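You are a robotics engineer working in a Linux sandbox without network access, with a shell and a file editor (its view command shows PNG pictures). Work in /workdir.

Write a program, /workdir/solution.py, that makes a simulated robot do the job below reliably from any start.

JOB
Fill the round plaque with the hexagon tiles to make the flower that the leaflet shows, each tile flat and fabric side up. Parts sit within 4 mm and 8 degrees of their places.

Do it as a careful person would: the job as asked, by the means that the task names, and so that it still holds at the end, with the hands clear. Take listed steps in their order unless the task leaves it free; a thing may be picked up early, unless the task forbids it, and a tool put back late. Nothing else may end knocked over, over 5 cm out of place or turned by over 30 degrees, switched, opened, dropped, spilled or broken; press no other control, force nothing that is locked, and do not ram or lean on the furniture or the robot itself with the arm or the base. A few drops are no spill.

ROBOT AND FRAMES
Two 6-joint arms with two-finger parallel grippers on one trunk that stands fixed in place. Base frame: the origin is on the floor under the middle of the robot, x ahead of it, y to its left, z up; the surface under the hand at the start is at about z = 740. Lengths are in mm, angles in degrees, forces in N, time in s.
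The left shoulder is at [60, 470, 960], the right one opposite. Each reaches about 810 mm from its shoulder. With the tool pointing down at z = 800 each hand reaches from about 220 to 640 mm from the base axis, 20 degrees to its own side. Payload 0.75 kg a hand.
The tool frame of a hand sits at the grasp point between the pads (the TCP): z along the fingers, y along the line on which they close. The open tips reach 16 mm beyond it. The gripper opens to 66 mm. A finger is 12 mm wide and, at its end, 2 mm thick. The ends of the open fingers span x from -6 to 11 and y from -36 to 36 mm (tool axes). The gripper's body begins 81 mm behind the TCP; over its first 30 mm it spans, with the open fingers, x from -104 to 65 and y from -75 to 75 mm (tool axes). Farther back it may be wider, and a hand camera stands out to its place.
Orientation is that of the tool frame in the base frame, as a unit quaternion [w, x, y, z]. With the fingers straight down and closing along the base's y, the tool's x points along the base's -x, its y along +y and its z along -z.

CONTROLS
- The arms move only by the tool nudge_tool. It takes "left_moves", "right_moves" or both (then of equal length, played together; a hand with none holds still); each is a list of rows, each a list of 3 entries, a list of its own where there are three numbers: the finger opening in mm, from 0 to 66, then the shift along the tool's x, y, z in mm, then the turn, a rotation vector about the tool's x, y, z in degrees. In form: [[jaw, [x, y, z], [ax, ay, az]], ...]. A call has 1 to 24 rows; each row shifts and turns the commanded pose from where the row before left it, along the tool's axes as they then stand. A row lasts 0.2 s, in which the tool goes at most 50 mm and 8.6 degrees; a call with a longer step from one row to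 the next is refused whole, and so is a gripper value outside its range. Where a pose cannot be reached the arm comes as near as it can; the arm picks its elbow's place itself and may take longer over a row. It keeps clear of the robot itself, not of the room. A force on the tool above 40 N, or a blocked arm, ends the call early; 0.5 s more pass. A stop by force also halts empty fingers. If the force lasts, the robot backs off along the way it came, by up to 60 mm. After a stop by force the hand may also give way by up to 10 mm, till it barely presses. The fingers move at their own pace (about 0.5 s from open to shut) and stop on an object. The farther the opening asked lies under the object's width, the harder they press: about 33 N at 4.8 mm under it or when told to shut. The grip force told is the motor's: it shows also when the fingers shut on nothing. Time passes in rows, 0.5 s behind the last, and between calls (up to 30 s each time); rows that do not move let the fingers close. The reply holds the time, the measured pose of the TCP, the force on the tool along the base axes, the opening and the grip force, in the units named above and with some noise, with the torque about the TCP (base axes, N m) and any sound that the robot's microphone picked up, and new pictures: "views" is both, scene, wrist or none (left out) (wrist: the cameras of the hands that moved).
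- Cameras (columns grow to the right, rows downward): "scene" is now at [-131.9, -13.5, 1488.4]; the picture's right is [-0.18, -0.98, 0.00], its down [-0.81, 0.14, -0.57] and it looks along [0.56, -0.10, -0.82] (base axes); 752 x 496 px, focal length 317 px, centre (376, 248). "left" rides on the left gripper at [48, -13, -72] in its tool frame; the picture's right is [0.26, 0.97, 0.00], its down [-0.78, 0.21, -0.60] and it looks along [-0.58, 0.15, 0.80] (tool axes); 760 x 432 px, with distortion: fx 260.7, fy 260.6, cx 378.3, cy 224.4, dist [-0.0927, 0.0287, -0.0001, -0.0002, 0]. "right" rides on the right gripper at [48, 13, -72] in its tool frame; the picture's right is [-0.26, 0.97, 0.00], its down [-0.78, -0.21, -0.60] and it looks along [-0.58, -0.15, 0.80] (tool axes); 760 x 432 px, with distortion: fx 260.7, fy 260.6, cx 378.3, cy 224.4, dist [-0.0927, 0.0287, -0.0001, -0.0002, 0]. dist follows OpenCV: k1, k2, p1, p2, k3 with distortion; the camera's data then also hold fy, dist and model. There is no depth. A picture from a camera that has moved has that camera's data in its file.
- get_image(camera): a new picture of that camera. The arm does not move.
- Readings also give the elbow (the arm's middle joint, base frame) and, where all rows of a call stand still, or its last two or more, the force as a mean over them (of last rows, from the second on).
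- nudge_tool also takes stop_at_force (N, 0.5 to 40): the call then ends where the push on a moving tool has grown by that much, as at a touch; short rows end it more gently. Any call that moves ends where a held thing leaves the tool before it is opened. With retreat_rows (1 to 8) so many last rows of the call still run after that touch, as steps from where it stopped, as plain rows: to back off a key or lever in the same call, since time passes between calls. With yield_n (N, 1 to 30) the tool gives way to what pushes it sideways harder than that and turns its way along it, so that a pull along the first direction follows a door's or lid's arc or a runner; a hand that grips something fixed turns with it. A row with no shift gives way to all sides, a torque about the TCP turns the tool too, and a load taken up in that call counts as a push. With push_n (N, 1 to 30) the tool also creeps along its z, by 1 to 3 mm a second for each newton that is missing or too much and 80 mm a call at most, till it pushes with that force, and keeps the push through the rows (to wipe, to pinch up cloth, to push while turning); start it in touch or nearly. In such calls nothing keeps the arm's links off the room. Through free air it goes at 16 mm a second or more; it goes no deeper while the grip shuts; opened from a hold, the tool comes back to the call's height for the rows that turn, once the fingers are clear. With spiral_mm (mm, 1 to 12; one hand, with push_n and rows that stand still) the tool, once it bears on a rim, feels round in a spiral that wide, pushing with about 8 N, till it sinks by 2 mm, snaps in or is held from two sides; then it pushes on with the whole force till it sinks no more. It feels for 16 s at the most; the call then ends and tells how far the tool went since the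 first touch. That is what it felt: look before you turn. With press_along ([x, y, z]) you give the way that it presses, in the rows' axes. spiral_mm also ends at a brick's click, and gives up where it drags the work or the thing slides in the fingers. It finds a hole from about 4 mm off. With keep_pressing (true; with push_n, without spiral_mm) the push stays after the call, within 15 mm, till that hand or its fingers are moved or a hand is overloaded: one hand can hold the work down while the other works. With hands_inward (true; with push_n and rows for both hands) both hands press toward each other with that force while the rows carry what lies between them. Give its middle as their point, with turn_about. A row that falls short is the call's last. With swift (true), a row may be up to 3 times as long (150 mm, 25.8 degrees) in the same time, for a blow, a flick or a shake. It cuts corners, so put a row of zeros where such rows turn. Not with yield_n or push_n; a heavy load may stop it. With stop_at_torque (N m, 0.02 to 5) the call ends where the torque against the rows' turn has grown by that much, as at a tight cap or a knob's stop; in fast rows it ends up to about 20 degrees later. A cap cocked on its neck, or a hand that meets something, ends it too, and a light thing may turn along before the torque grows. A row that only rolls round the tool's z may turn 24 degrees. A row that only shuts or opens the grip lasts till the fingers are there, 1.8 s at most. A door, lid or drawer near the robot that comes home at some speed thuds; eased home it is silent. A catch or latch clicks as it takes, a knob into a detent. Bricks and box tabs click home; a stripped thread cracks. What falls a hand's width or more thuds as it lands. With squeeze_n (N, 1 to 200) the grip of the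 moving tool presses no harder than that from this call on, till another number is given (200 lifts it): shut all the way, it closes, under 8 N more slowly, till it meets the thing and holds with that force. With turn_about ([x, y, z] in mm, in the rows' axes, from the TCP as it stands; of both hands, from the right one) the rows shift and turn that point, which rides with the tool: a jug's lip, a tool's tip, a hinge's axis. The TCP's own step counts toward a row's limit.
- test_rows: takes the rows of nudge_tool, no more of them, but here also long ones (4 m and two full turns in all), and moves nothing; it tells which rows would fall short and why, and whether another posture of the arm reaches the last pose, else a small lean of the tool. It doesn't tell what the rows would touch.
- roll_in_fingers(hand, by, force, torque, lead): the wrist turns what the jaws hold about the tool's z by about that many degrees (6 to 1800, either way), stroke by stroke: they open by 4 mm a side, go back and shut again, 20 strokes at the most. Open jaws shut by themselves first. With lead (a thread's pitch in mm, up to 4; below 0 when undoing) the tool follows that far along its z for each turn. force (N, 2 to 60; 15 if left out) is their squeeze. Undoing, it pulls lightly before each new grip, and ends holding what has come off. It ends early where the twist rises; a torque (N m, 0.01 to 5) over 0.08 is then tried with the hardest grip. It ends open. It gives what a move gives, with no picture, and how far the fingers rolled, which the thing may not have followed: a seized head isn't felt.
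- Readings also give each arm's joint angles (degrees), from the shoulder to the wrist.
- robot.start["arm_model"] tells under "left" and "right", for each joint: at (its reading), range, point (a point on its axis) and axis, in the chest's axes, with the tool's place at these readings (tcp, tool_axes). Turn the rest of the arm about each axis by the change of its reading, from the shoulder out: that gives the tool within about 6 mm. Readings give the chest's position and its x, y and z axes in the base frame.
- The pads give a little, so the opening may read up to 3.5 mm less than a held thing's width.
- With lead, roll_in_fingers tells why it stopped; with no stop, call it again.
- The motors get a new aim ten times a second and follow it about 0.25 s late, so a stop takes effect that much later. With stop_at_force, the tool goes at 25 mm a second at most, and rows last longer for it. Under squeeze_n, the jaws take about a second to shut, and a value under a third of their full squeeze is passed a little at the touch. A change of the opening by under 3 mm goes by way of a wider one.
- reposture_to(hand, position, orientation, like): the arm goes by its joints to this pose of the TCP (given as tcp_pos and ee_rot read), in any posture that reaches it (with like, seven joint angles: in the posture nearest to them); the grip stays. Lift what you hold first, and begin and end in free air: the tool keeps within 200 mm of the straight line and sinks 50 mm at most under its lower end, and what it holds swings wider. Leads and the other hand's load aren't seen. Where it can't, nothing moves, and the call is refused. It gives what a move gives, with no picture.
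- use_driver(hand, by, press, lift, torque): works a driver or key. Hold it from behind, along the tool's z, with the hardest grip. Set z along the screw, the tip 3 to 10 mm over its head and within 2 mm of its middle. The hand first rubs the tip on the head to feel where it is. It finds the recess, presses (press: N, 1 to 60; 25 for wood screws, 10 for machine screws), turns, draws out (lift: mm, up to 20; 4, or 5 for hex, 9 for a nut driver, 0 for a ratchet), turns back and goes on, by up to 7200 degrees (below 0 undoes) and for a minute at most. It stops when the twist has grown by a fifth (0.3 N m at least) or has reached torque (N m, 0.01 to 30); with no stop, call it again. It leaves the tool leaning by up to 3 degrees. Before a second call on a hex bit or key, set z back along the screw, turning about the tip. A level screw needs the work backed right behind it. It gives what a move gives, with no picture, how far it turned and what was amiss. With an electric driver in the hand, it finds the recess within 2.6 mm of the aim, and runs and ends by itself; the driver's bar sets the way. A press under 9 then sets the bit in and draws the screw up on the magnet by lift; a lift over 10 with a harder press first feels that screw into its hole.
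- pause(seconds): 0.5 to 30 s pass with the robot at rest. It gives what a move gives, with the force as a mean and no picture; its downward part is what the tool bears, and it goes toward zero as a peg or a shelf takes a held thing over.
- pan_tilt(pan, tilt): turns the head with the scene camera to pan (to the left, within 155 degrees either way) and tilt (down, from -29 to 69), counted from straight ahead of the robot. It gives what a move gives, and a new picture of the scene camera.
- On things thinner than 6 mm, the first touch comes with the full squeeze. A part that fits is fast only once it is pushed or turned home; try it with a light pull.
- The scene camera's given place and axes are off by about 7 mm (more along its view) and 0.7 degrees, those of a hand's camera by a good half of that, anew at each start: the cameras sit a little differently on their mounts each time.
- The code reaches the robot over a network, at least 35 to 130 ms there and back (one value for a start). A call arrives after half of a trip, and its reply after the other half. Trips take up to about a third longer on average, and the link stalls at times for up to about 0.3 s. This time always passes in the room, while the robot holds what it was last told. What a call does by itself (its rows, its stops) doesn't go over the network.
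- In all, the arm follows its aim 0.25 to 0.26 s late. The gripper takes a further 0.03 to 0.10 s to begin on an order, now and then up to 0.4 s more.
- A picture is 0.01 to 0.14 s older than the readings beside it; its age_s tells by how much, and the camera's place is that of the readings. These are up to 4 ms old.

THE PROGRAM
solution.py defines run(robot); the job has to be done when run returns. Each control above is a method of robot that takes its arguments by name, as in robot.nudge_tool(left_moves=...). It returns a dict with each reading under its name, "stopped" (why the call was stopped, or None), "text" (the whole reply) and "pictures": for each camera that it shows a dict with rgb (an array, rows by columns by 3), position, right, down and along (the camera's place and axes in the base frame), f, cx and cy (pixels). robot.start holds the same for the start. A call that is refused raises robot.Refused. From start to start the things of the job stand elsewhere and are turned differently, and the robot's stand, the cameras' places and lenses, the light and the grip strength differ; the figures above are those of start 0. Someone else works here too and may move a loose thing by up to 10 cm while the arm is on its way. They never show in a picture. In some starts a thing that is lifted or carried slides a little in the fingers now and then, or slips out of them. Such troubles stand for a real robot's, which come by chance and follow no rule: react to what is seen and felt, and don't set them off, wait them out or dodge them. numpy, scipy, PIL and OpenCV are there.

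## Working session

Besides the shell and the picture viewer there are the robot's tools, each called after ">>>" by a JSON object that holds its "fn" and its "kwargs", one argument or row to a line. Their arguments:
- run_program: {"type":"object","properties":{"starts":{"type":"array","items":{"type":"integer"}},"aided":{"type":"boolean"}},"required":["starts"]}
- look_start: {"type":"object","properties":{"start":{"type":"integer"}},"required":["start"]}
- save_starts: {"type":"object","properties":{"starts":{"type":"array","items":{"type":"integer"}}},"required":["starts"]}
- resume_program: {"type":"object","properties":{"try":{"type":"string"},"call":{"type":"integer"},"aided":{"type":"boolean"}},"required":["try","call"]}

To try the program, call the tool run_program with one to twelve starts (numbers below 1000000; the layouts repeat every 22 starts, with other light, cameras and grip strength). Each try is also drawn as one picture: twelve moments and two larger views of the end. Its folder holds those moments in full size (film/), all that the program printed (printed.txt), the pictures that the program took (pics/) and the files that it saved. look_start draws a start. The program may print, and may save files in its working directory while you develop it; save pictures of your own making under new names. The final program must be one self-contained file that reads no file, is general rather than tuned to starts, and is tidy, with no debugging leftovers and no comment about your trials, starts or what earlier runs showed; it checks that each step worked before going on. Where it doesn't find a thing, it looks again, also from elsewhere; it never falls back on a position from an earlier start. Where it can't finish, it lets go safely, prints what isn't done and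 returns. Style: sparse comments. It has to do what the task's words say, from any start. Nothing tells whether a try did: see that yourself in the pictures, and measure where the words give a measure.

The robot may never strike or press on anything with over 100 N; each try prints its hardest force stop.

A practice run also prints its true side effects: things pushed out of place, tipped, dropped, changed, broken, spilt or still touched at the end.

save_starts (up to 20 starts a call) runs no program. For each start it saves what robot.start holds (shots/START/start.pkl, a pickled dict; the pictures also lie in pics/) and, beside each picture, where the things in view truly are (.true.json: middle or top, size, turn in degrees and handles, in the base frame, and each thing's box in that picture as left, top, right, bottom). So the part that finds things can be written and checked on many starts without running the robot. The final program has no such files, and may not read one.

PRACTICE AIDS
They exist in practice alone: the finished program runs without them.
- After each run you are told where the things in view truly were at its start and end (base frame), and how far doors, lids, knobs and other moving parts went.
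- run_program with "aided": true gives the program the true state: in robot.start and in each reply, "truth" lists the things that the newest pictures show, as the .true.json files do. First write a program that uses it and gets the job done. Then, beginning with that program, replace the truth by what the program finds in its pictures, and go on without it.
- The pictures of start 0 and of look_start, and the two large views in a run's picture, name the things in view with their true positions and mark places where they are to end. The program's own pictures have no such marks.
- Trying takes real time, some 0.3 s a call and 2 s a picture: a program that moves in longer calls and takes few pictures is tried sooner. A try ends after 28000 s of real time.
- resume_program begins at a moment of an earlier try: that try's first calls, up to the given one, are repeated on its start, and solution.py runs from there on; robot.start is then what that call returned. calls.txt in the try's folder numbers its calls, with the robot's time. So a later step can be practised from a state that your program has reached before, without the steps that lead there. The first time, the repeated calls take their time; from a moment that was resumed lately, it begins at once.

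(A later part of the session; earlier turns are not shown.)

```bash
cd /workdir && cat p/3_arm.py p/4_table.py
```

```text
# ---------------------------------------------------------------- the arms

UPPER_ARM, FOREARM, HAND = np.array([59.55, 0.0, 300.0]), 300.0, 199.75
JOINT_RANGE = np.array([[-90, -60, 13.5, -40, 4, -5], [110, 69, 170, 171, 104, 172]])
OPEN = 66.0
FINGERTIP = np.array([-0.54, 0.0, 16.0])  # the corner that is lowest when the tool leans
TRAVEL_Z, SWING_RADIUS = 835.0, 620.0


def tool_at(fingertip, heading, lean=35):
    return pose(fingertip, leaning(heading, lean * DEG)) @ pose(-FINGERTIP)


def raised(tool, height):
    return shifted(tool, max(height - tool[2, 3], 0) * UP)


class Arm:
    """One arm with its hand and camera. Poses are true ones: the readings' errors are taken out."""

    def __init__(self, robot, side):
        self.robot, self.side = robot, side
        self.inward = 1 if side == "right" else -1
        self.shoulder = np.array([60.0, -470.0 * self.inward, 960.0])
        self.signs = np.array([self.inward, 1, 1, self.inward, 1, self.inward])
        right = unit(np.array([-0.2557 * self.inward, 0.9667, 0]))
        down = unit(np.cross([-0.5767, -0.1527 * self.inward, 0.8025], right))
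        self.mount = pose((48.4, 12.8 * self.inward, -72.4), np.c_[right, down, np.cross(right, down)])
        self.offsets = np.zeros(6)
        self.trim = np.zeros((3, 6))
        self.cast = None
        self.command = None
        self.parked = self.offering = False
        self.held = None
        self.jaw = OPEN
        self.read(robot.start)

    def chain(self, joints):
        """The tool's pose at these joint angles, and how it moves with each of them."""
        upper = about_z(joints[0]) @ about_y(joints[1])
        fore = upper @ about_y(joints[2])
        hand = fore @ about_z(joints[3]) @ about_y(joints[4])
        elbow = self.shoulder + upper @ UPPER_ARM
        wrist = elbow + fore[:, 2] * FOREARM
        place = wrist + hand[:, 2] * HAND
        axes = np.array([UP, upper[:, 1], upper[:, 1], fore[:, 2], hand[:, 1], hand[:, 2]])
        levers = place - np.array([self.shoulder, self.shoulder, elbow, wrist, wrist, wrist])
        return pose(place, hand @ about_z(joints[5])), np.hstack([np.cross(axes, levers), axes]).T

    def forward(self, joints):
        return self.chain(joints)[0]

    def posture(self, tool):
        """The joint readings that put the tool at this pose."""
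        wrist = tool[:3, 3] - tool[:3, 2] * HAND - self.shoulder
        upper, kink = length(UPPER_ARM), np.arctan2(UPPER_ARM[0], UPPER_ARM[2])
        bend = np.arccos(np.clip((wrist @ wrist - upper ** 2 - FOREARM ** 2) / (2 * upper * FOREARM), -1, 1))
        swing = np.arctan2(wrist[1], wrist[0])
        pitch = (np.arctan2(length(wrist[:2]), wrist[2]) - kink
                 - np.arctan2(FOREARM * np.sin(bend), upper + FOREARM * np.cos(bend)))
        hand = (about_z(swing) @ about_y(pitch + bend + kink)).T @ tool[:3, :3]
        joints = np.array([swing, pitch, bend + kink, np.arctan2(hand[1, 2], hand[0, 2]), tilt_of(hand),
                           np.arctan2(hand[2, 1], -hand[2, 0])])
        if np.sin((joints[5] - self.offsets[5]) * self.inward + 5 * DEG) < 0:  # the wrist has to bend outward
            joints += [0, 0, 0, np.pi, -2 * joints[4], np.pi]
        return wrap(joints - self.offsets)

    def leeway(self, *tools):
        """How many degrees the joints stay from their limits at these poses; below zero if out of reach."""
        angles = np.array([self.posture(tool) for tool in tools]) * self.signs / DEG
        angles[:, 4] *= np.sign(angles[0, 4])
        return min((angles - JOINT_RANGE[0]).min(), (JOINT_RANGE[1] - angles).min())

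    def solve(self, tool):
        if self.leeway(tool) < np.clip(self.leeway(self.tool), -1.2, 0) - 0.8:
            raise Setback(f"the {self.side} arm cannot reach")
        return self.posture(tool)

    def bearing(self, place):
        return np.arctan2(place[1] - self.shoulder[1], place[0] - self.shoulder[0])

    def reach(self, place):
        return length(place[..., :2] - self.shoulder[:2])

    def read(self, reply):
        """Take in a reply. The tool's reading is finer than the joints', so it refines them."""
        joints = np.array(reply[self.side + "_joint angles"])[[0, 1, 3, 4, 5, 6]] * self.signs * DEG
        tool, slopes = self.chain(joints)
        turn = Rotation.from_quat(np.roll(reply[self.side + "_ee_rot"], -1)) * Rotation.from_matrix(tool[:3, :3].T)
        miss = np.r_[reply[self.side + "_tcp_pos"] - tool[:3, 3], turn.as_rotvec()]
        weighted = slopes.T / np.repeat([0.12, 0.1 * DEG], 3) ** 2
        self.joints = joints + np.linalg.solve(weighted @ slopes + np.eye(6) / (0.04 * DEG) ** 2, weighted @ miss)
        self.opening = reply[self.side + "_gripper_width"]
        self.bears = reply[self.side + "_wrist_force"][2] > 14
        if reply.get("stopped") or any("out of reach" in key for key in reply):
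            self.command = self.resting()
            raise Setback((reply.get("stopped") or f"the {self.side} arm fell short").split(";")[0])

    @property
    def tool(self):
        return self.forward(self.joints + self.offsets)

    def call(self, control, **arguments):
        try:
            return control(**arguments)
        except self.robot.Refused as refusal:
            self.command = self.resting()
            raise Setback(f"a move was refused ({refusal})") from refusal

    def nudge(self, rows, **options):
        reply = self.call(self.robot.nudge_tool, **{self.side + "_moves": rows}, **options)
        self.read(reply)
        return reply

    def look(self):
        reply = self.nudge([[self.jaw, [0, 0, 0], [0, 0, 0]]], views="wrist")
        picture = reply["pictures"][self.side]
        self.cast = colour_cast(picture["rgb"], self.cast)
        view = View(picture, self.tool @ self.mount, self.cast)
        view.hide(finger_bodies(self.tool, self.opening, 2.0 if self.held else 0.7))
        return view

    def aim(self, joints, way):
        """The command that brings the joints here, moving that way, against their sag and friction."""
        tool = self.forward(joints)
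        out = self.reach(tool[:3, 3] - tool[:3, 2] * HAND)
        sag = np.array([0, 0.0025 * out, 0.5, 0, 0, 0])
        friction = np.array([0.17, 0.2 + 0.0014 * out, 0.42, 0.12, 0.22, 0.1])
        return joints + (way * friction - sag) * DEG + self.trim[way, range(6)]

    def resting(self):
        """The command that keeps the arm where it is."""
        return self.forward(self.aim(self.joints, np.zeros(6, int)))

    def repose(self, joints):
        command = self.forward(joints)
        quaternion = np.roll(Rotation.from_matrix(command[:3, :3]).as_quat(), 1)
        reply = self.call(self.robot.reposture_to, hand=self.side, position=command[:3, 3].tolist(),
                          orientation=quaternion.tolist(), like=np.insert(joints * self.signs / DEG, 2, 0).tolist())
        self.command = command
        self.read(reply)

    def play(self, commands):
        rows = []
        for command in commands:
            start, twist = self.command, to_twist(inverse(self.command) @ command)
            count = int(max(length(twist[:3]) / 49, length(twist[3:]) / (8.4 * DEG))) + 1
            for part in np.arange(1, count + 1) / count:
                step = to_twist(inverse(self.command) @ start @ from_twist(twist * part))
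                shift, turn = step[:3].round(1), (step[3:] / DEG).round(2)
                rows.append([self.jaw, shift.tolist(), turn.tolist()])
                self.command = self.command @ from_twist(np.r_[shift, turn * DEG])
        for first in range(0, len(rows), 24):
            self.nudge(rows[first:first + 24])

    def sweep(self, joints):
        """Turn all joints evenly to these angles, which may take the wrist through its straight posture."""
        start, change = self.joints, joints - self.joints
        count = int(abs(change).max() / (3 * DEG)) + 1
        way = np.sign(change).astype(int)
        self.parked = False
        self.play([self.forward(self.aim(start + change * min(k / count, 1), way)) for k in range(1, count + 2)])

    def between(self, start, end, part):
        """A pose on the way from start to end that swings about the shoulder."""
        bearings = [self.bearing(frame[:3, 3]) for frame in (start, end)]
        first, last = (inverse(pose(self.shoulder, about_z(b))) @ frame for b, frame in zip(bearings, (start, end)))
        bearing = bearings[0] + part * (bearings[1] - bearings[0])
        return pose(self.shoulder, about_z(bearing)) @ first @ from_twist(part * to_twist(inverse(first) @ last))

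    def move(self, *stops, stride=30.0):
        """Go through these poses, by at most the stride in each row."""
        commands, tool, before = [], self.tool, self.joints
        for stop in stops:
            twist = to_twist(inverse(tool) @ stop)
            count = int(np.ceil(max(length(twist[:3]) / stride, length(twist[3:]) / (6.5 * DEG)) - 1e-6))
            for k in range(count):
                joints = self.solve(self.between(tool, stop, (k + 1) / count))
                commands.append(self.forward(self.aim(joints, np.sign(joints - before).astype(int))))
                before = joints
            tool = stop
        self.parked = False
        self.play(commands + commands[-1:])

    def drawn_in(self, tool):
        return shifted(tool, min(SWING_RADIUS - self.reach(tool[:3, 3]), 0) * toward(self.bearing(tool[:3, 3])))

    def bent_inward(self, tool):
        return self.drawn_in(pose(tool[:3, 3], leaning(self.bearing(tool[:3, 3]) + 30 * DEG * self.inward, 38 * DEG)))

    def standby(self, bearing):
        return self.bent_inward(pose(self.shoulder + 460 * toward(bearing) - 40 * UP))

    def bend_inward(self):
        """Bring the wrist back to its usual posture."""
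        if self.offering:
            self.sweep(self.solve(self.standby(10 * DEG * self.inward)))
            self.offering = False
        elif self.joints[4] < 0:
            self.move(raised(self.tool, TRAVEL_Z))
            self.sweep(self.solve(self.bent_inward(raised(self.tool, TRAVEL_Z + 25))))

    def travel(self, goal):
        """Rise, swing round drawn in clear of the leaflet, and come to the goal."""
        if self.posture(goal)[4] < 0:
            self.travel(self.bent_inward(raised(goal, TRAVEL_Z + 15)))
            self.sweep(self.solve(raised(goal, TRAVEL_Z + 15)))
            self.move(goal)
            return
        self.bend_inward()
        tool = self.tool
        swing = map(self.drawn_in, (raised(tool, TRAVEL_Z), raised(goal, np.clip(tool[2, 3], TRAVEL_Z, 890))))
        self.move(raised(tool, TRAVEL_Z - 10), *(swing if apart(tool, goal) > 100 else ()),
                  raised(goal, TRAVEL_Z - 10), goal)

    def step(self, goal):
        """One short, exact move in free air. What it misses by teaches the joints' friction."""
        joints = self.solve(goal)
        way = (np.sign(joints - self.joints) * (abs(joints - self.joints) > 0.015 * DEG)).astype(int)
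        self.repose(self.aim(joints, way))
        self.trim[way, range(6)] += 0.25 * abs(way) * np.clip(joints - self.joints, -0.2 * DEG, 0.2 * DEG)
        self.trim = np.clip(self.trim, -0.5 * DEG, 0.5 * DEG)

    def settle(self, goal, within, height):
        for _ in range(6):
            miss = carry(goal, FINGERTIP) - carry(self.tool, FINGERTIP)
            if self.bears or (length(miss[:2]) < within and abs(miss[2]) < height):
                return
            self.step(goal)

    def lower(self):
        """Go straight down until something bears the hand or its tile."""
        self.bend_inward()
        tool = self.tool
        for drop in np.arange(8, carry(tool, FINGERTIP)[2] - TABLE_Z - 8, 8):
            self.move(shifted(tool, -drop * UP))
            if self.bears:
                return

    def set_jaw(self, jaw):
        self.jaw = jaw
        self.play([self.resting()] * 3)

    def park(self):
        if self.parked:
            return
        goal = self.bent_inward(pose(self.shoulder + 400 * toward(-25 * DEG * self.inward) + 30 * UP))
        if self.command is not None:
            self.bend_inward()
            self.move(raised(self.tool, TRAVEL_Z), self.standby(self.bearing(self.tool[:3, 3])), goal, stride=40)
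        self.repose(self.solve(goal))
        self.parked = True


# ---------------------------------------------------------------- what is where

HAND_BODY = np.array([(x, y, z) for x, width in ((-104, 24), (-75, 24), (-40, 75), (0, 75), (30, 75), (65, 35))
                      for y in np.linspace(-width, width, 5) for z in ((-96, -125) if x < -90 else (-81, -111))])
RIM_CELLS = np.unique([(cell + PITCH * side).round(1) for cell, beyond in zip(CELLS, BEYOND)
                       for side, other in zip(SIDES, beyond) if other is None], axis=0)


def across(points):
    """How far points lie from the middle of a hexagon, measured across its flats."""
    return (points @ SIDES.T).max(-1)


def finger_points(opening, backs):
    return np.vstack([finger_section(opening, back, sign) for back in backs for sign in (-1, 1)])


def shows_no(view, colour, place, radius):
    """True if the place is in full sight and has nothing of that colour."""
    rgb, clear = view.sample(place + np.arange(0, radius, 6)[:, None, None] * SIDES)
    return clear.all() and likeness(chroma(rgb), colour).mean() < 0.05


class Table:
    """All that is known of the plaque, the tiles and the room around them."""

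    def __init__(self):
        self.plaque = None
        self.laid = {}
        self.loose = []
        self.false_leads = []
        self.plan = self.clutter = self.bare = None

    def seat(self, cell):
        return self.plaque @ self.laid.get(cell, pose(CELLS[cell]))

    def on_plaque(self, tile):
        return apart(tile.frame, self.plaque) < PLAQUE_RADIUS + 10

    def open_cells(self, colour=None):
        return [cell for cell, own in enumerate(CELL_COLOURS) if cell not in self.laid and colour in (None, own)]

    def supply(self, colour):
        """The loose tiles that are of this colour, or may be because they lie upside down."""
        return [tile for tile in self.loose if tile.colour in (colour, "card")]

    def lacks(self, colour):
        return sum(not self.on_plaque(tile) for tile in self.supply(colour)) < len(self.open_cells(colour))

    def survey(self, view):
        """Take the loose tiles, the clutter and the bare places from a picture of the whole table."""
        middle = Plan(view, RIM_Z - 4).plaque()
        if middle is not None and apart(pose(middle), self.plaque) > 15:
            self.plaque = pose((*middle[:2], RIM_Z), self.plaque[:3, :3])
        plan = self.plan = Plan(view, MAT_Z + HALF + 2)
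        bright = plan.rgb.max(-1)
        plain = (abs(plan.tint) < 0.17) & (bright > 0.35 * np.median(bright)) & plan.seen
        known = plan.near(self.plaque[:3, 3], PLAQUE_RADIUS + 28)
        around = cv2.filter2D(np.float32(plain | known), -1, ring_kernel(36, 52, plan.step))
        spots = [(strength + around[plan.index(tile.frame[:3, 3])]
                  - 0.3 * sum(apart(tile.frame, lead) < 40 for lead in self.false_leads), tile)
                 for strength, tile in plan.spots(0.2)]
        self.loose = []
        for strength, tile in sorted(spots, key=lambda spot: -spot[0]):
            count = sum(other.colour == tile.colour for other in self.loose)
            wanted = 2 if tile.colour == "card" else len(self.open_cells(tile.colour))
            alone = all(apart(other.frame, tile.frame) > 30 for other in self.loose)
            if strength > 0.95 and count < wanted and alone and not self.on_plaque(tile):
                self.loose.append(tile)
                known |= plan.near(tile.frame[:3, 3], 44)
        things = cv2.morphologyEx(np.uint8(~plain & ~known), cv2.MORPH_OPEN, np.ones((5, 5)))
        things = cv2.morphologyEx(things, cv2.MORPH_CLOSE, np.ones((9, 35)))
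        self.clutter = cv2.distanceTransform(1 - things, cv2.DIST_L2, 5) * plan.step
        smooth, disc = cv2.blur(bright, (3, 3)), np.uint8(ring_kernel(0, 42, plan.step) > 0)
        self.bare = (cv2.erode(smooth * plain, disc) > 0.85 * cv2.dilate(smooth, disc)) & (self.clutter > 90)

    def find_plaque(self, view):
        start = pose((*self.plaque[:2, 3], RIM_Z), about_z(yaw_of(self.plaque)))
        found = fit_plaque(view, start, self.laid, (8, 8, 3, 0.5, 0.5, 4), (12, 6, 3, 2))
        middle = Plan(view, RIM_Z, 4.0).plaque() if found.share < 0.55 else None
        for turn in () if middle is None else (0, -10, 10, -20, 20, -30, 30):
            start = pose(middle, about_z(yaw_of(self.plaque) + turn * DEG))
            other = fit_plaque(view, start, self.laid, (20, 20, 3, 0.5, 0.5, 8), (25, 15, 8, 4, 2, 2))
            found = other if other.hits > found.hits + 3 else found
        if found.share < 0.4 or found.share * found.hits < 10:
            raise Setback("the plaque is not where it was")
        self.plaque = found.frame

    def check_cell(self, view, cell):
        """Note how the tile lies in this cell. True if it is seen to lie flat on the floor there."""
        colour, covered = CELL_COLOURS[cell], covered_sides(cell, self.laid)
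        free = fit_tile(view, colour, self.seat(cell), (3, 3, 3, 3, 3, 4), (10, 6, 3, 2), covered)
        if free.share < 0.55 or free.hits < 20:
            return False
        seat = inverse(self.plaque @ pose(CELLS[cell])) @ free.frame
        clearly_high = free.hits > 34 and seat[2, 3] > 0
        vague = 1 if clearly_high else max(length(view.eye - free.frame[:3, 3]) / 135, 1) ** 2
        amiss = max(length(seat[:2, 3]) / 8, abs(seat[2, 3] + 0.5) / (2.7 * vague),
                    tilt_of(seat) / (8 * DEG), abs(yaw_of(seat)) / (8 * DEG))
        if amiss < 1:
            start = self.plaque @ pose(CELLS[cell] + seat[:3, 3] * [1, 1, 0], about_z(yaw_of(seat)))
            flat = fit_tile(view, colour, start, (2, 2, 0.02, 0.02, 0.02, 2), (4, 2), covered)
            self.laid[cell] = inverse(self.plaque) @ flat.frame
            self.loose = [tile for tile in self.loose if apart(tile.frame, flat.frame) > 20]
        elif amiss > 1.6 and free.share > 0.7 and free.hits > 32:
            self.laid.pop(cell, None)
        return amiss < 1

    def is_laid(self, colour, found):
        """True if the tile found is one of those laid. One that has clearly left its cell no longer is."""
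        for cell in list(self.laid):
            off = found.frame[:3, 3] - self.seat(cell)[:3, 3]
            if CELL_COLOURS[cell] == colour and length(off[:2]) < 35 and off[2] < 8:
                if length(off[:2]) < 8 or found.share < 0.7 or found.hits < 32:
                    return True
                del self.laid[cell]
        return False

    def notice(self, view, middle, radius):
        """Bring what is known of the tiles about a place up to date. Gives the loose ones seen."""
        seen = []
        for _, spot in Plan(view, MAT_Z + HALF + 4, 2.0, middle[:2], (radius + 60,) * 2).spots(0.25):
            if apart(spot.frame, pose(middle)) > radius:
                continue
            sight = unit(spot.frame[:3, 3] - view.eye)
            tops = [self.seat(cell)[:3, 3] + 6 * UP for cell in self.laid if CELL_COLOURS[cell] == spot.colour]
            if any(length(np.cross(top - view.eye, sight)) < 10 for top in tops) and not self.lacks(spot.colour):
                continue
            high = apart(spot.frame, self.plaque) < PLAQUE_RADIUS + 30
            found = locate(view, spot, (MAT_Z + 6, RIM_Z + 2, RIM_Z + 16) if high else (MAT_Z + 6,))
            if spot.colour == "card" and high and found.share * found.hits < 28:  # wood in the shade looks like card
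                continue
            floor = RIM_Z - RECESS if apart(found.frame, self.plaque) < PLAQUE_RADIUS else TABLE_Z
            if found.frame[2, 3] < floor - 3:
                continue
            if found.share > 0.5 and found.hits > (25 if high else 18) and not self.is_laid(spot.colour, found):
                seen.append(Tile(spot.colour, found.frame))
        unseen = [old for old in self.loose
                  if not any(new.colour in (old.colour, "card") and apart(new.frame, old.frame) < 35 for new in seen)]
        self.loose = seen + [old for old in unseen if not shows_no(view, old.colour, old.frame[:3, 3], 31)]
        return seen

    def review(self, view):
        """Go over all cells in a view of the plaque, and note the tiles that lie loose on it."""
        self.find_plaque(view)
        doubtful = [cell for cell in range(len(CELLS)) if not self.check_cell(view, cell)]
        self.notice(view, self.plaque[:3, 3], PLAQUE_RADIUS + 40)
        for cell in doubtful:
            seat = self.seat(cell)
            buried = any(apart(tile.frame, seat) < 45 and tile.frame[2, 3] > seat[2, 3] + 6 for tile in self.loose)
            if not buried and shows_no(view, CELL_COLOURS[cell], seat[:3, 3] + HALF * UP, 13):
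                self.laid.pop(cell, None)

    def room(self, tool, opening, *ignored):
        """How far the hand is from everything but the tiles ignored; below zero it would touch."""
        fingers = finger_points(opening, (0, 4, 8, 13, 19, 26, 35, 48))
        points = carry(tool, np.vstack([fingers, HAND_BODY]))
        body = np.arange(len(points)) >= len(fingers)
        local = carry(inverse(self.plaque), points)
        outside = length(local[:, :2]) - PLAQUE_RADIUS
        inside = np.where(outside < -12, across(local[:, None] - RIM_CELLS).min(1) - (PITCH - WALL), -np.inf)
        gaps = [np.max([outside, inside, local[:, 2]], 0), np.maximum(outside, local[:, 2] + RECESS),
                np.where(body, points[:, 2] - MAT_Z, np.inf),
                np.where(points[:, 2] < 900, (self.clutter[self.plan.index(points)] - 25) / 4 + 4, np.inf)]
        for frame in [tile.frame for tile in self.loose if tile not in ignored] + list(map(self.seat, self.laid)):
            if apart(frame, tool) < 200:
                local = carry(inverse(frame), points)
                gaps.append(np.maximum(across(local) - APOTHEM, abs(local[:, 2]) - HALF))
        return (np.min(gaps, 0) - 4 * body).min()

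    def in_the_way(self, tool, opening, tile, least):
        room = self.room(tool, opening, tile)
        return [other for other in self.loose if room < least and self.room(tool, opening, tile, other) > room + 1]

    def entry(self, cell, most):
        """The shift from a cell's middle that leaves most room for a tile to go in."""
        steps = np.linspace(-most, most, 25)
        shifts = np.array([(x, y, 0) for x in steps for y in steps if np.hypot(x, y) <= most])
        crowding = 0.02 * length(shifts)
        for side, other in zip(SIDES, BEYOND[cell]):
            if other is None:
                crowding += np.exp(2 * (shifts @ side - (WALL - APOTHEM)))
            elif other in self.laid:
                gap = (self.laid[other][:3, 3] - CELLS[cell]) @ side - 2 * APOTHEM
                crowding += np.exp(2 * (shifts @ side - gap))
        return shifts[crowding.argmin()]

    def jutting(self):
        """The cells whose tiles stand out into an open cell farther in."""
        def juts(cell):
            inner = [other for other in BEYOND[cell] if other is not None and RADII[other] < RADII[cell] - 20]
            return (inner and not any(other in self.laid for other in inner)
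                    and length(self.laid[cell][:2, 3]) < RADII[cell] - 1.6)

        return list(filter(juts, self.laid))
```

```bash
cd /workdir && sed -n 1,330p p/5_job.py
```

```text
# ---------------------------------------------------------------- the job

SHUT, EASED, READY = 38.0, 52.0, 58.0
SHALLOW, DEEP = 8.0, 13.5
MAX_PULL = 44.0
# Lean of the tool, how far behind the tile's middle it grips, and what that costs.
GRIPS = ((35, 0, 0), (40, 0, 0.5), (28, 0, 1.5), (40, 5, 2), (42, 9, 4), (46, 12, 9), (16, 0, 3))
OFFERING = np.array([39, 45, 99, 156, 69, 156]) * DEG  # joint angles for holding a tile out to the other hand


def opening_for(grasp):
    return min(2 * abs(prism(APOTHEM, HALF) @ grasp[:3, 1]).max() + READY - 2 * APOTHEM, OPEN)


class Job:
    def __init__(self, robot):
        self.robot = robot
        self.arms = [Arm(robot, "left"), Arm(robot, "right")]
        self.table = Table()
        self.scene_shift = np.zeros(3)
        self.pulled = np.zeros(3)
        self.setbacks = 0
        self.fumbled = False
        self.chance = np.random.default_rng(0)

    def use(self, arm):
        for other in self.arms:
            if other is not arm:
                other.park()

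    def nearest(self, frame):
        return sorted(self.arms, key=lambda arm: arm.reach(frame[:3, 3]))

    # ------------------------------------------------------------ looking

    def scene(self):
        self.use(None)
        picture = self.robot.pan_tilt(pan=(0, 8, -8)[self.setbacks // 3 % 3], tilt=48)["pictures"]["scene"]
        axes = np.c_[picture["right"], picture["down"], picture["along"]]
        return View(picture, pose(picture["position"] + self.scene_shift, axes), colour_cast(picture["rgb"]))

    def hover(self, arm, place, height, short=15.0):
        """Take a picture from so far short of a place, or from as near as is safe."""
        bearing = arm.bearing(place)
        over = (*(arm.shoulder + np.clip(arm.reach(place) - short, 340, 660) * toward(bearing))[:2], height)
        asides = np.roll((35, 25, 50, 15), -(self.setbacks // 2))
        tools = [tool_at(over, bearing + aside * DEG * arm.inward) for aside in asides]
        tools = [tool for tool in tools if arm.leeway(tool) > 2]
        if not tools:
            raise Setback(f"the {arm.side} arm cannot reach")
        self.use(arm)
        arm.jaw = OPEN
        arm.travel(max(tools, key=lambda tool: min(self.table.room(tool, OPEN), 3)))
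        return arm.look()

    def calibrate(self):
        """Find each camera's mount from the fingers, and the joints' offsets from views of the plaque."""
        middle = Plan(self.scene(), RIM_Z - 4).plaque()
        if middle is None:
            raise Setback("no plaque is to be seen")
        sights = []
        for index, arm in enumerate(self.arms):
            self.use(arm)
            mounts, far = [], min(arm.reach(middle), 670)
            for reach, swing, aside, height in ((far - 10, 0, 25, 880), (far - 80, 3, 60, 850),
                                                (far - 80, -3, 20, 850), (far + 10, 0, 20, 825)):
                bearing = arm.bearing(middle) + swing * DEG * arm.inward
                over = arm.shoulder + (reach - 5 * self.setbacks) * toward(bearing)
                arm.travel(tool_at((*over[:2], height), bearing + aside * DEG * arm.inward))
                view = arm.look()
                fingers = fit_fingers(view, arm.tool, arm.opening)
                if fingers.share > 0.7 - 0.04 * self.setbacks:
                    mounts.append(to_twist(inverse(fingers.frame) @ arm.tool))
                    view.hide(finger_bodies(fingers.frame, arm.opening))
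                starts = [place for place in (Plan(view, RIM_Z, 4.0).plaque(), middle) if place is not None]
                found = max((fit_plaque(view, pose(place, about_z(turn * DEG)), {}, (30, 30, 20, 6, 6, 8),
                                        (25, 15, 8, 4, 2, 2)) for place in starts for turn in (0, -15, 15, 30)),
                            key=lambda found: found.hits)
                if found.share > 0.6 and found.hits > 60:
                    sights.append((index, arm.joints, inverse(view.frame) @ found.frame))
            if not mounts or sum(sight[0] == index for sight in sights) < 2:
                raise Setback(f"the {arm.side} camera does not show the plaque and the fingers well")
            arm.mount = from_twist(np.median(mounts, axis=0)) @ arm.mount

        def plaque(guess):
            return pose((*guess[:2], RIM_Z), about_z(wrap(guess[2], 60) * DEG))

        def misses(guess):
            offsets, twists = guess[3:].reshape(2, 6), []
            for index, joints, sight in sights:
                arm = self.arms[index]
                seen = inverse(plaque(guess)) @ arm.forward(joints + offsets[index] * DEG) @ arm.mount @ sight
                twists.append(to_twist(squared(seen)) / np.repeat([0.5, 0.2 * DEG], 3))
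            return np.r_[np.ravel(twists), (offsets / [1, 0.6, 0.6, 3, 2, 3]).ravel()]

        result = least_squares(misses, np.r_[middle[:2], np.zeros(13)], loss="soft_l1", f_scale=3)
        if abs(result.fun).max() > 14:
            raise Setback("the views of the plaque do not agree")
        for arm, offsets in zip(self.arms, result.x[3:].reshape(2, 6)):
            arm.offsets = offsets * DEG
        self.scene_shift[:2] += result.x[:2] - middle[:2]
        view = self.scene()
        self.table.plaque = plaque(result.x)
        self.table.survey(view)

    def inspect(self):
        for arm in sorted(self.arms, key=lambda arm: arm.parked):
            self.table.review(self.hover(arm, self.table.plaque[:3, 3], 850, 30))

    def search(self, colour):
        """Look over the table with the hand cameras until a tile of this colour shows."""
        for arm in self.arms:
            for bearing, reach in ((55, 480), (30, 660), (25, 430), (0, 660), (-5, 430)):
                if self.table.supply(colour):
                    return
                place = arm.shoulder + reach * toward(bearing * DEG * arm.inward)
                self.table.notice(self.hover(arm, place, 880, 50), place, 180)

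    # ------------------------------------------------------------ planning

    def laying_pose(self, held, cell, turn, shift):
        return self.table.plaque @ pose(CELLS[cell] + shift, about_z(turn)) @ inverse(held)

    def turns_for(self, arm, held, cell):
        """The turns with which a tile held like this fits the cell, each with the arm's leeway."""
        upright = tool_at((0, 0, 0), 0.0) @ held
        square = squared(upright)
        roll, pitch, yaw = abs(to_twist(square)[3:]) / DEG
        if cell is None or max(roll, pitch - 2, yaw) > 11 or carry(inverse(held), FINGERTIP)[2] < -2.5:
            return {}
        turns = np.array([60, 120]) * DEG * arm.inward + yaw_of(upright) - yaw_of(square)
        return {turn: arm.leeway(*(self.laying_pose(held, cell, turn, lift * UP) for lift in (3, 45)))
                for turn in turns}

    def laying_leeway(self, arm, cell, held=None):
        """The arm's leeway for laying a tile in the cell; if none is given, with the grip that reaches farthest."""
        if held is None:
            held = inverse(tool_at((-9, 0, HALF - SHALLOW), 0.0, 42))
        return max(self.turns_for(arm, held, cell).values(), default=-np.inf)

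    def takers(self, cell):
        leeways = [self.laying_leeway(arm, cell) for arm in self.arms]
        return [arm for arm, leeway in zip(self.arms, leeways) if leeway >= min(5, max(leeways))]

    def grasp_for(self, arm, tile, cell, like=None):
        """The cheapest grasp of the tile as (cost, tool pose). One fit for laying it in the cell is preferred."""
        place, best = tile.frame[:3, 3], (np.inf, None)
        deep = np.clip(place[2] + HALF - MAT_Z + 2 + 4 * self.fumbled, SHALLOW + 1, DEEP)
        for turn in range(0, 360, 10):
            closing = tile.frame[:3, :3] @ toward((turn + 90) * DEG)
            heading = np.arctan2(-closing[0], closing[1])
            aside = wrap(heading - arm.bearing(place)) * arm.inward / DEG
            if not -70 < aside < 120:
                continue
            level = pose(place, np.c_[toward(heading), closing, np.cross(toward(heading), closing)])
            least = {0: 0, 30: 8}.get(turn % 60, 14) + abs(aside - 40) / 30 + 3 * (aside < 0) + 10 * abs(closing[2])
            if like is None:
                least += self.chance.uniform(0, 3 * max(self.setbacks - 2, 0))
            else:
                least += (1 + 3 * self.setbacks) * (abs(like[:3, 1] @ closing) < 0.95)
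            for (lean, back, extra), depth in product(GRIPS, (SHALLOW, deep)):
                tool = level @ tool_at((-back * (turn % 60 == 0 or arm.reach(place) > 725), 0, HALF - depth), 0.0, lean)
                slant = np.arccos(-tool[:3, 2] @ tile.frame[:3, 2]) / DEG
                cost = least + extra + 20 * (self.fumbled and depth == SHALLOW) + max(slant - 47, 0)
                path = [shifted(tool, lift * UP) for lift in range(0, 101, 20)]
                if cost > best[0] or arm.leeway(*path) < 0:
                    continue
                bend = min(abs(arm.posture(stop)[4]) for stop in path) / DEG
                room = self.table.room(tool, opening_for(inverse(tile.frame) @ tool), tile)
                cost += 3 * max(2.5 - arm.leeway(tool), 0) + max(18 - bend, 0) ** 2 / 20
                cost += 3 * max(4 - room, 0) + 6 * max(1 - room, 0)
                leeway = self.laying_leeway(arm, cell, inverse(tool) @ tile.frame) if turn % 60 == 0 else 0
                cost += 1.5 * max(5 - leeway, 0) if leeway > 1.6 else 12 + 3 * (depth == SHALLOW)
                if cost < best[0]:
                    best = cost, tool
        return best

    def next_task(self, colour):
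        """Share the loose tiles of a colour out among its open cells, and choose a pair."""
        table = self.table
        self.search(colour)
        tiles, cells = table.supply(colour), table.open_cells(colour)
        if not tiles:
            raise Setback(f"no {colour} tile is to be seen")

        def cost(tile, cell):
            if table.on_plaque(tile):
                return apart(tile.frame, table.seat(cell)) * 10 - 5000
            reach = min(arm.reach(tile.frame[:3, 3]) for arm in self.takers(cell))
            return reach + 300 * (reach > 680)

        costs = np.array([[cost(tile, cell) for cell in cells] for tile in tiles])
        row, column = min(zip(*linear_sum_assignment(costs)), key=lambda pair: costs[pair])
        return tiles[row], cells[column]

    # ------------------------------------------------------------ handling tiles

    def follow(self, tile, found):
        if found.share < 0.5 or found.hits < 12 or apart(found.frame, tile.frame) > 20:
            raise Setback(f"the {tile.colour} tile is not where it was")
        tile.frame = found.frame

    def pick(self, arm, tile, cell, may_clear=2):
        table, place = self.table, tile.frame[:3, 3]

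        def choose(like=None):
            tool = self.grasp_for(arm, tile, cell, like)[1]
            if tool is None:
                raise Setback(f"the {tile.colour} tile is out of reach")
            return tool

        side_view = self.hover(arm, place, 825, (65, 40)[self.setbacks // 2 % 2])
        seen = [other for other in table.notice(side_view, place, 125) if other.colour in (tile.colour, "card")]
        if not seen:
            table.false_leads.append(tile.frame)
            raise Setback(f"the {tile.colour} tile is not where it was")
        tile = min(seen, key=lambda other: apart(other.frame, pose(place)))
        tool = choose()
        arm.travel(shifted(tool, 35 * UP))
        self.follow(tile, locate(arm.look(), tile, [tile.frame[2, 3]], side_view))
        grasp = inverse(tile.frame) @ choose(tool)
        others = table.in_the_way(tile.frame @ grasp, opening_for(grasp), tile, self.setbacks)
        if others and may_clear and self.setbacks % 3 < 2:
            self.move_aside(others[0], [tile.frame])
            self.pick(arm, tile, cell, may_clear - 1)
            return
        arm.jaw = opening_for(grasp)
        if arm.leeway(tool, tile.frame @ grasp) < 0:
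            arm.travel(shifted(tile.frame @ grasp, 35 * UP))
        arm.move(shifted(tile.frame @ grasp, 30 * UP), shifted(tile.frame @ grasp, 2 * UP), stride=8)
        self.follow(tile, fit_tile(arm.look(), tile.colour, tile.frame, (4, 4, 3, 1, 1, 6), (10, 5, 3, 2)))
        arm.settle(tile.frame @ grasp, 1.5, 0.8)
        if carry(arm.tool, FINGERTIP)[2] > tile.frame[2, 3] + HALF - 4:
            raise Setback(f"the fingers do not get down beside the {tile.colour} tile")
        table.loose.remove(tile)
        self.grip(arm, tile)
        arm.move(raised(shifted(arm.tool, 25 * UP), TRAVEL_Z - 10), stride=15)
        self.check_held(arm)

    def grip(self, arm, tile):
        arm.held = Tile(tile.colour, inverse(arm.tool) @ tile.frame)
        arm.held.frame[1, 3] = 0
        arm.set_jaw(SHUT)
        self.fumbled = arm.opening < SHUT + 2
        self.check_grip(arm)

    def check_grip(self, arm):
        if arm.opening < SHUT + 2:
            arm.held = None
            raise Setback("the fingers hold no tile")

    def check_held(self, arm, least=0.5):
        """Measure how the tile sits in the fingers. Gives the view, with that tile masked."""
        view = arm.look()
        self.check_grip(arm)
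        found = refit_tile(view, arm.held.colour, arm.tool @ arm.held.frame)
        if found.share > 0.5:
            arm.held.frame = inverse(arm.tool) @ found.frame
        if found.share < least:
            raise Setback("the tile sits askew in the fingers")
        view.clear = view.without([carry(arm.tool @ arm.held.frame, prism(APOTHEM + 0.3, HALF))])
        return view

    def turn_over(self, giver):
        """Pass the tile to the other hand, which takes it from the other side. Gives that arm."""
        taker = next(arm for arm in self.arms if arm is not giver)

        def grasp(turn, back):
            return tile.frame @ tool_at((HALF - SHALLOW + back) * UP, turn * DEG)

        for arm in self.arms:
            arm.travel(arm.standby(10 * DEG * arm.inward))
            arm.offering = True
        giver.sweep(OFFERING * giver.signs - giver.offsets)
        self.check_held(giver, 0)
        tile = Tile(giver.held.colour, giver.tool @ giver.held.frame @ pose(axes=about_y(np.pi)))
        free = [turn for turn in range(0, 360, 60) if abs(grasp(turn, 0)[:3, 1] @ giver.tool[:3, 1]) < 0.92]
        turn = max(free, key=lambda turn: taker.leeway(grasp(turn, 0), grasp(turn, 80)))
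        taker.set_jaw(OPEN)
        taker.sweep(taker.solve(grasp(turn, 80)))
        for back in (60, 25, 2):
            taker.move(grasp(turn, back), stride=8)
            view = taker.look()
            tile.colour = max(TILE_COLOURS + ["card"], key=lambda colour: face_share(view, colour, tile.frame))
            self.follow(tile, refit_tile(view, tile.colour, tile.frame))
        taker.settle(grasp(turn, 0), 1.0, 1.0)
        self.grip(taker, tile)
        giver.held = None
        giver.set_jaw(OPEN)
        giver.move(shifted(giver.tool, -60 * tile.frame[:3, 2]), stride=12)
        self.use(taker)
        taker.bend_inward()
        self.check_held(taker)
        return taker

    def bare_place(self, arm, taker, cell, keep_off):
        """Where the arm can put its tile so that the taker can pick it up well: (tool pose, tile)."""
        table, held = self.table, arm.held
        places = table.plan.points[::4, ::4][table.bare[::4, ::4]]
        cost = 0.2 * length(places - arm.tool[:3, 3]) + 3 * np.maximum(abs(taker.reach(places) - 530) - 80, 0)
        cost += 50 * np.maximum(np.maximum(arm.reach(places) - 670, taker.reach(places) - 705), 0)
        cost += 50 * np.maximum(320 - places[:, 0], 0) + self.chance.uniform(0, 40 * self.setbacks, len(places))
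        for frame in (table.plaque, *keep_off):
            cost += 50 * np.maximum(PLAQUE_RADIUS + 50 - length(places[:, :2] - frame[:2, 3]), 0)
        for tile in table.loose:
            cost += 2 * np.maximum(84 - length(places[:, :2] - tile.frame[:2, 3]), 0) ** 2
        lean = min(range(10, 43, 2), key=lambda lean: tilt_of(tool_at((0, 0, 0), 0.0, lean) @ held.frame))
        options = []
        for index in cost.argsort()[:40]:
            for aside in (35, 20, 50, 65):
                tool = tool_at(places[index], arm.bearing(places[index]) + aside * DEG * arm.inward, lean)
                tool = shifted(tool, (TABLE_Z - carry(tool @ held.frame, prism(APOTHEM, HALF))[:, 2].min()) * UP)
                if arm.leeway(tool, shifted(tool, 80 * UP)) > 6:
                    tile = Tile(held.colour, pose(places[index], about_z(yaw_of(tool @ held.frame))))
                    awkward = min(self.grasp_for(taker, tile, cell)[0], 40) + 4 * max(3 - table.room(tool, READY), 0)
                    options.append((cost[index] / 20 + awkward, tool, tile))
            if len(options) > 12:
                break
        if not options:
            raise Setback("there is no bare place for a tile")
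        return min(options, key=lambda option: option[0])[1:]

    def set_down(self, arm, taker, cell=None, keep_off=()):
        for _ in range(3):
            tool, tile = self.bare_place(arm, taker, cell, keep_off)
            arm.travel(shifted(tool, 60 * UP))
            self.table.notice(self.check_held(arm, 0), tile.frame[:3, 3], 80)
            if all(apart(other.frame, tile.frame) > 58 for other in self.table.loose):
                arm.move(shifted(tool, 16 * UP), stride=12)
                arm.move(shifted(tool, 3 * UP), stride=4)
```

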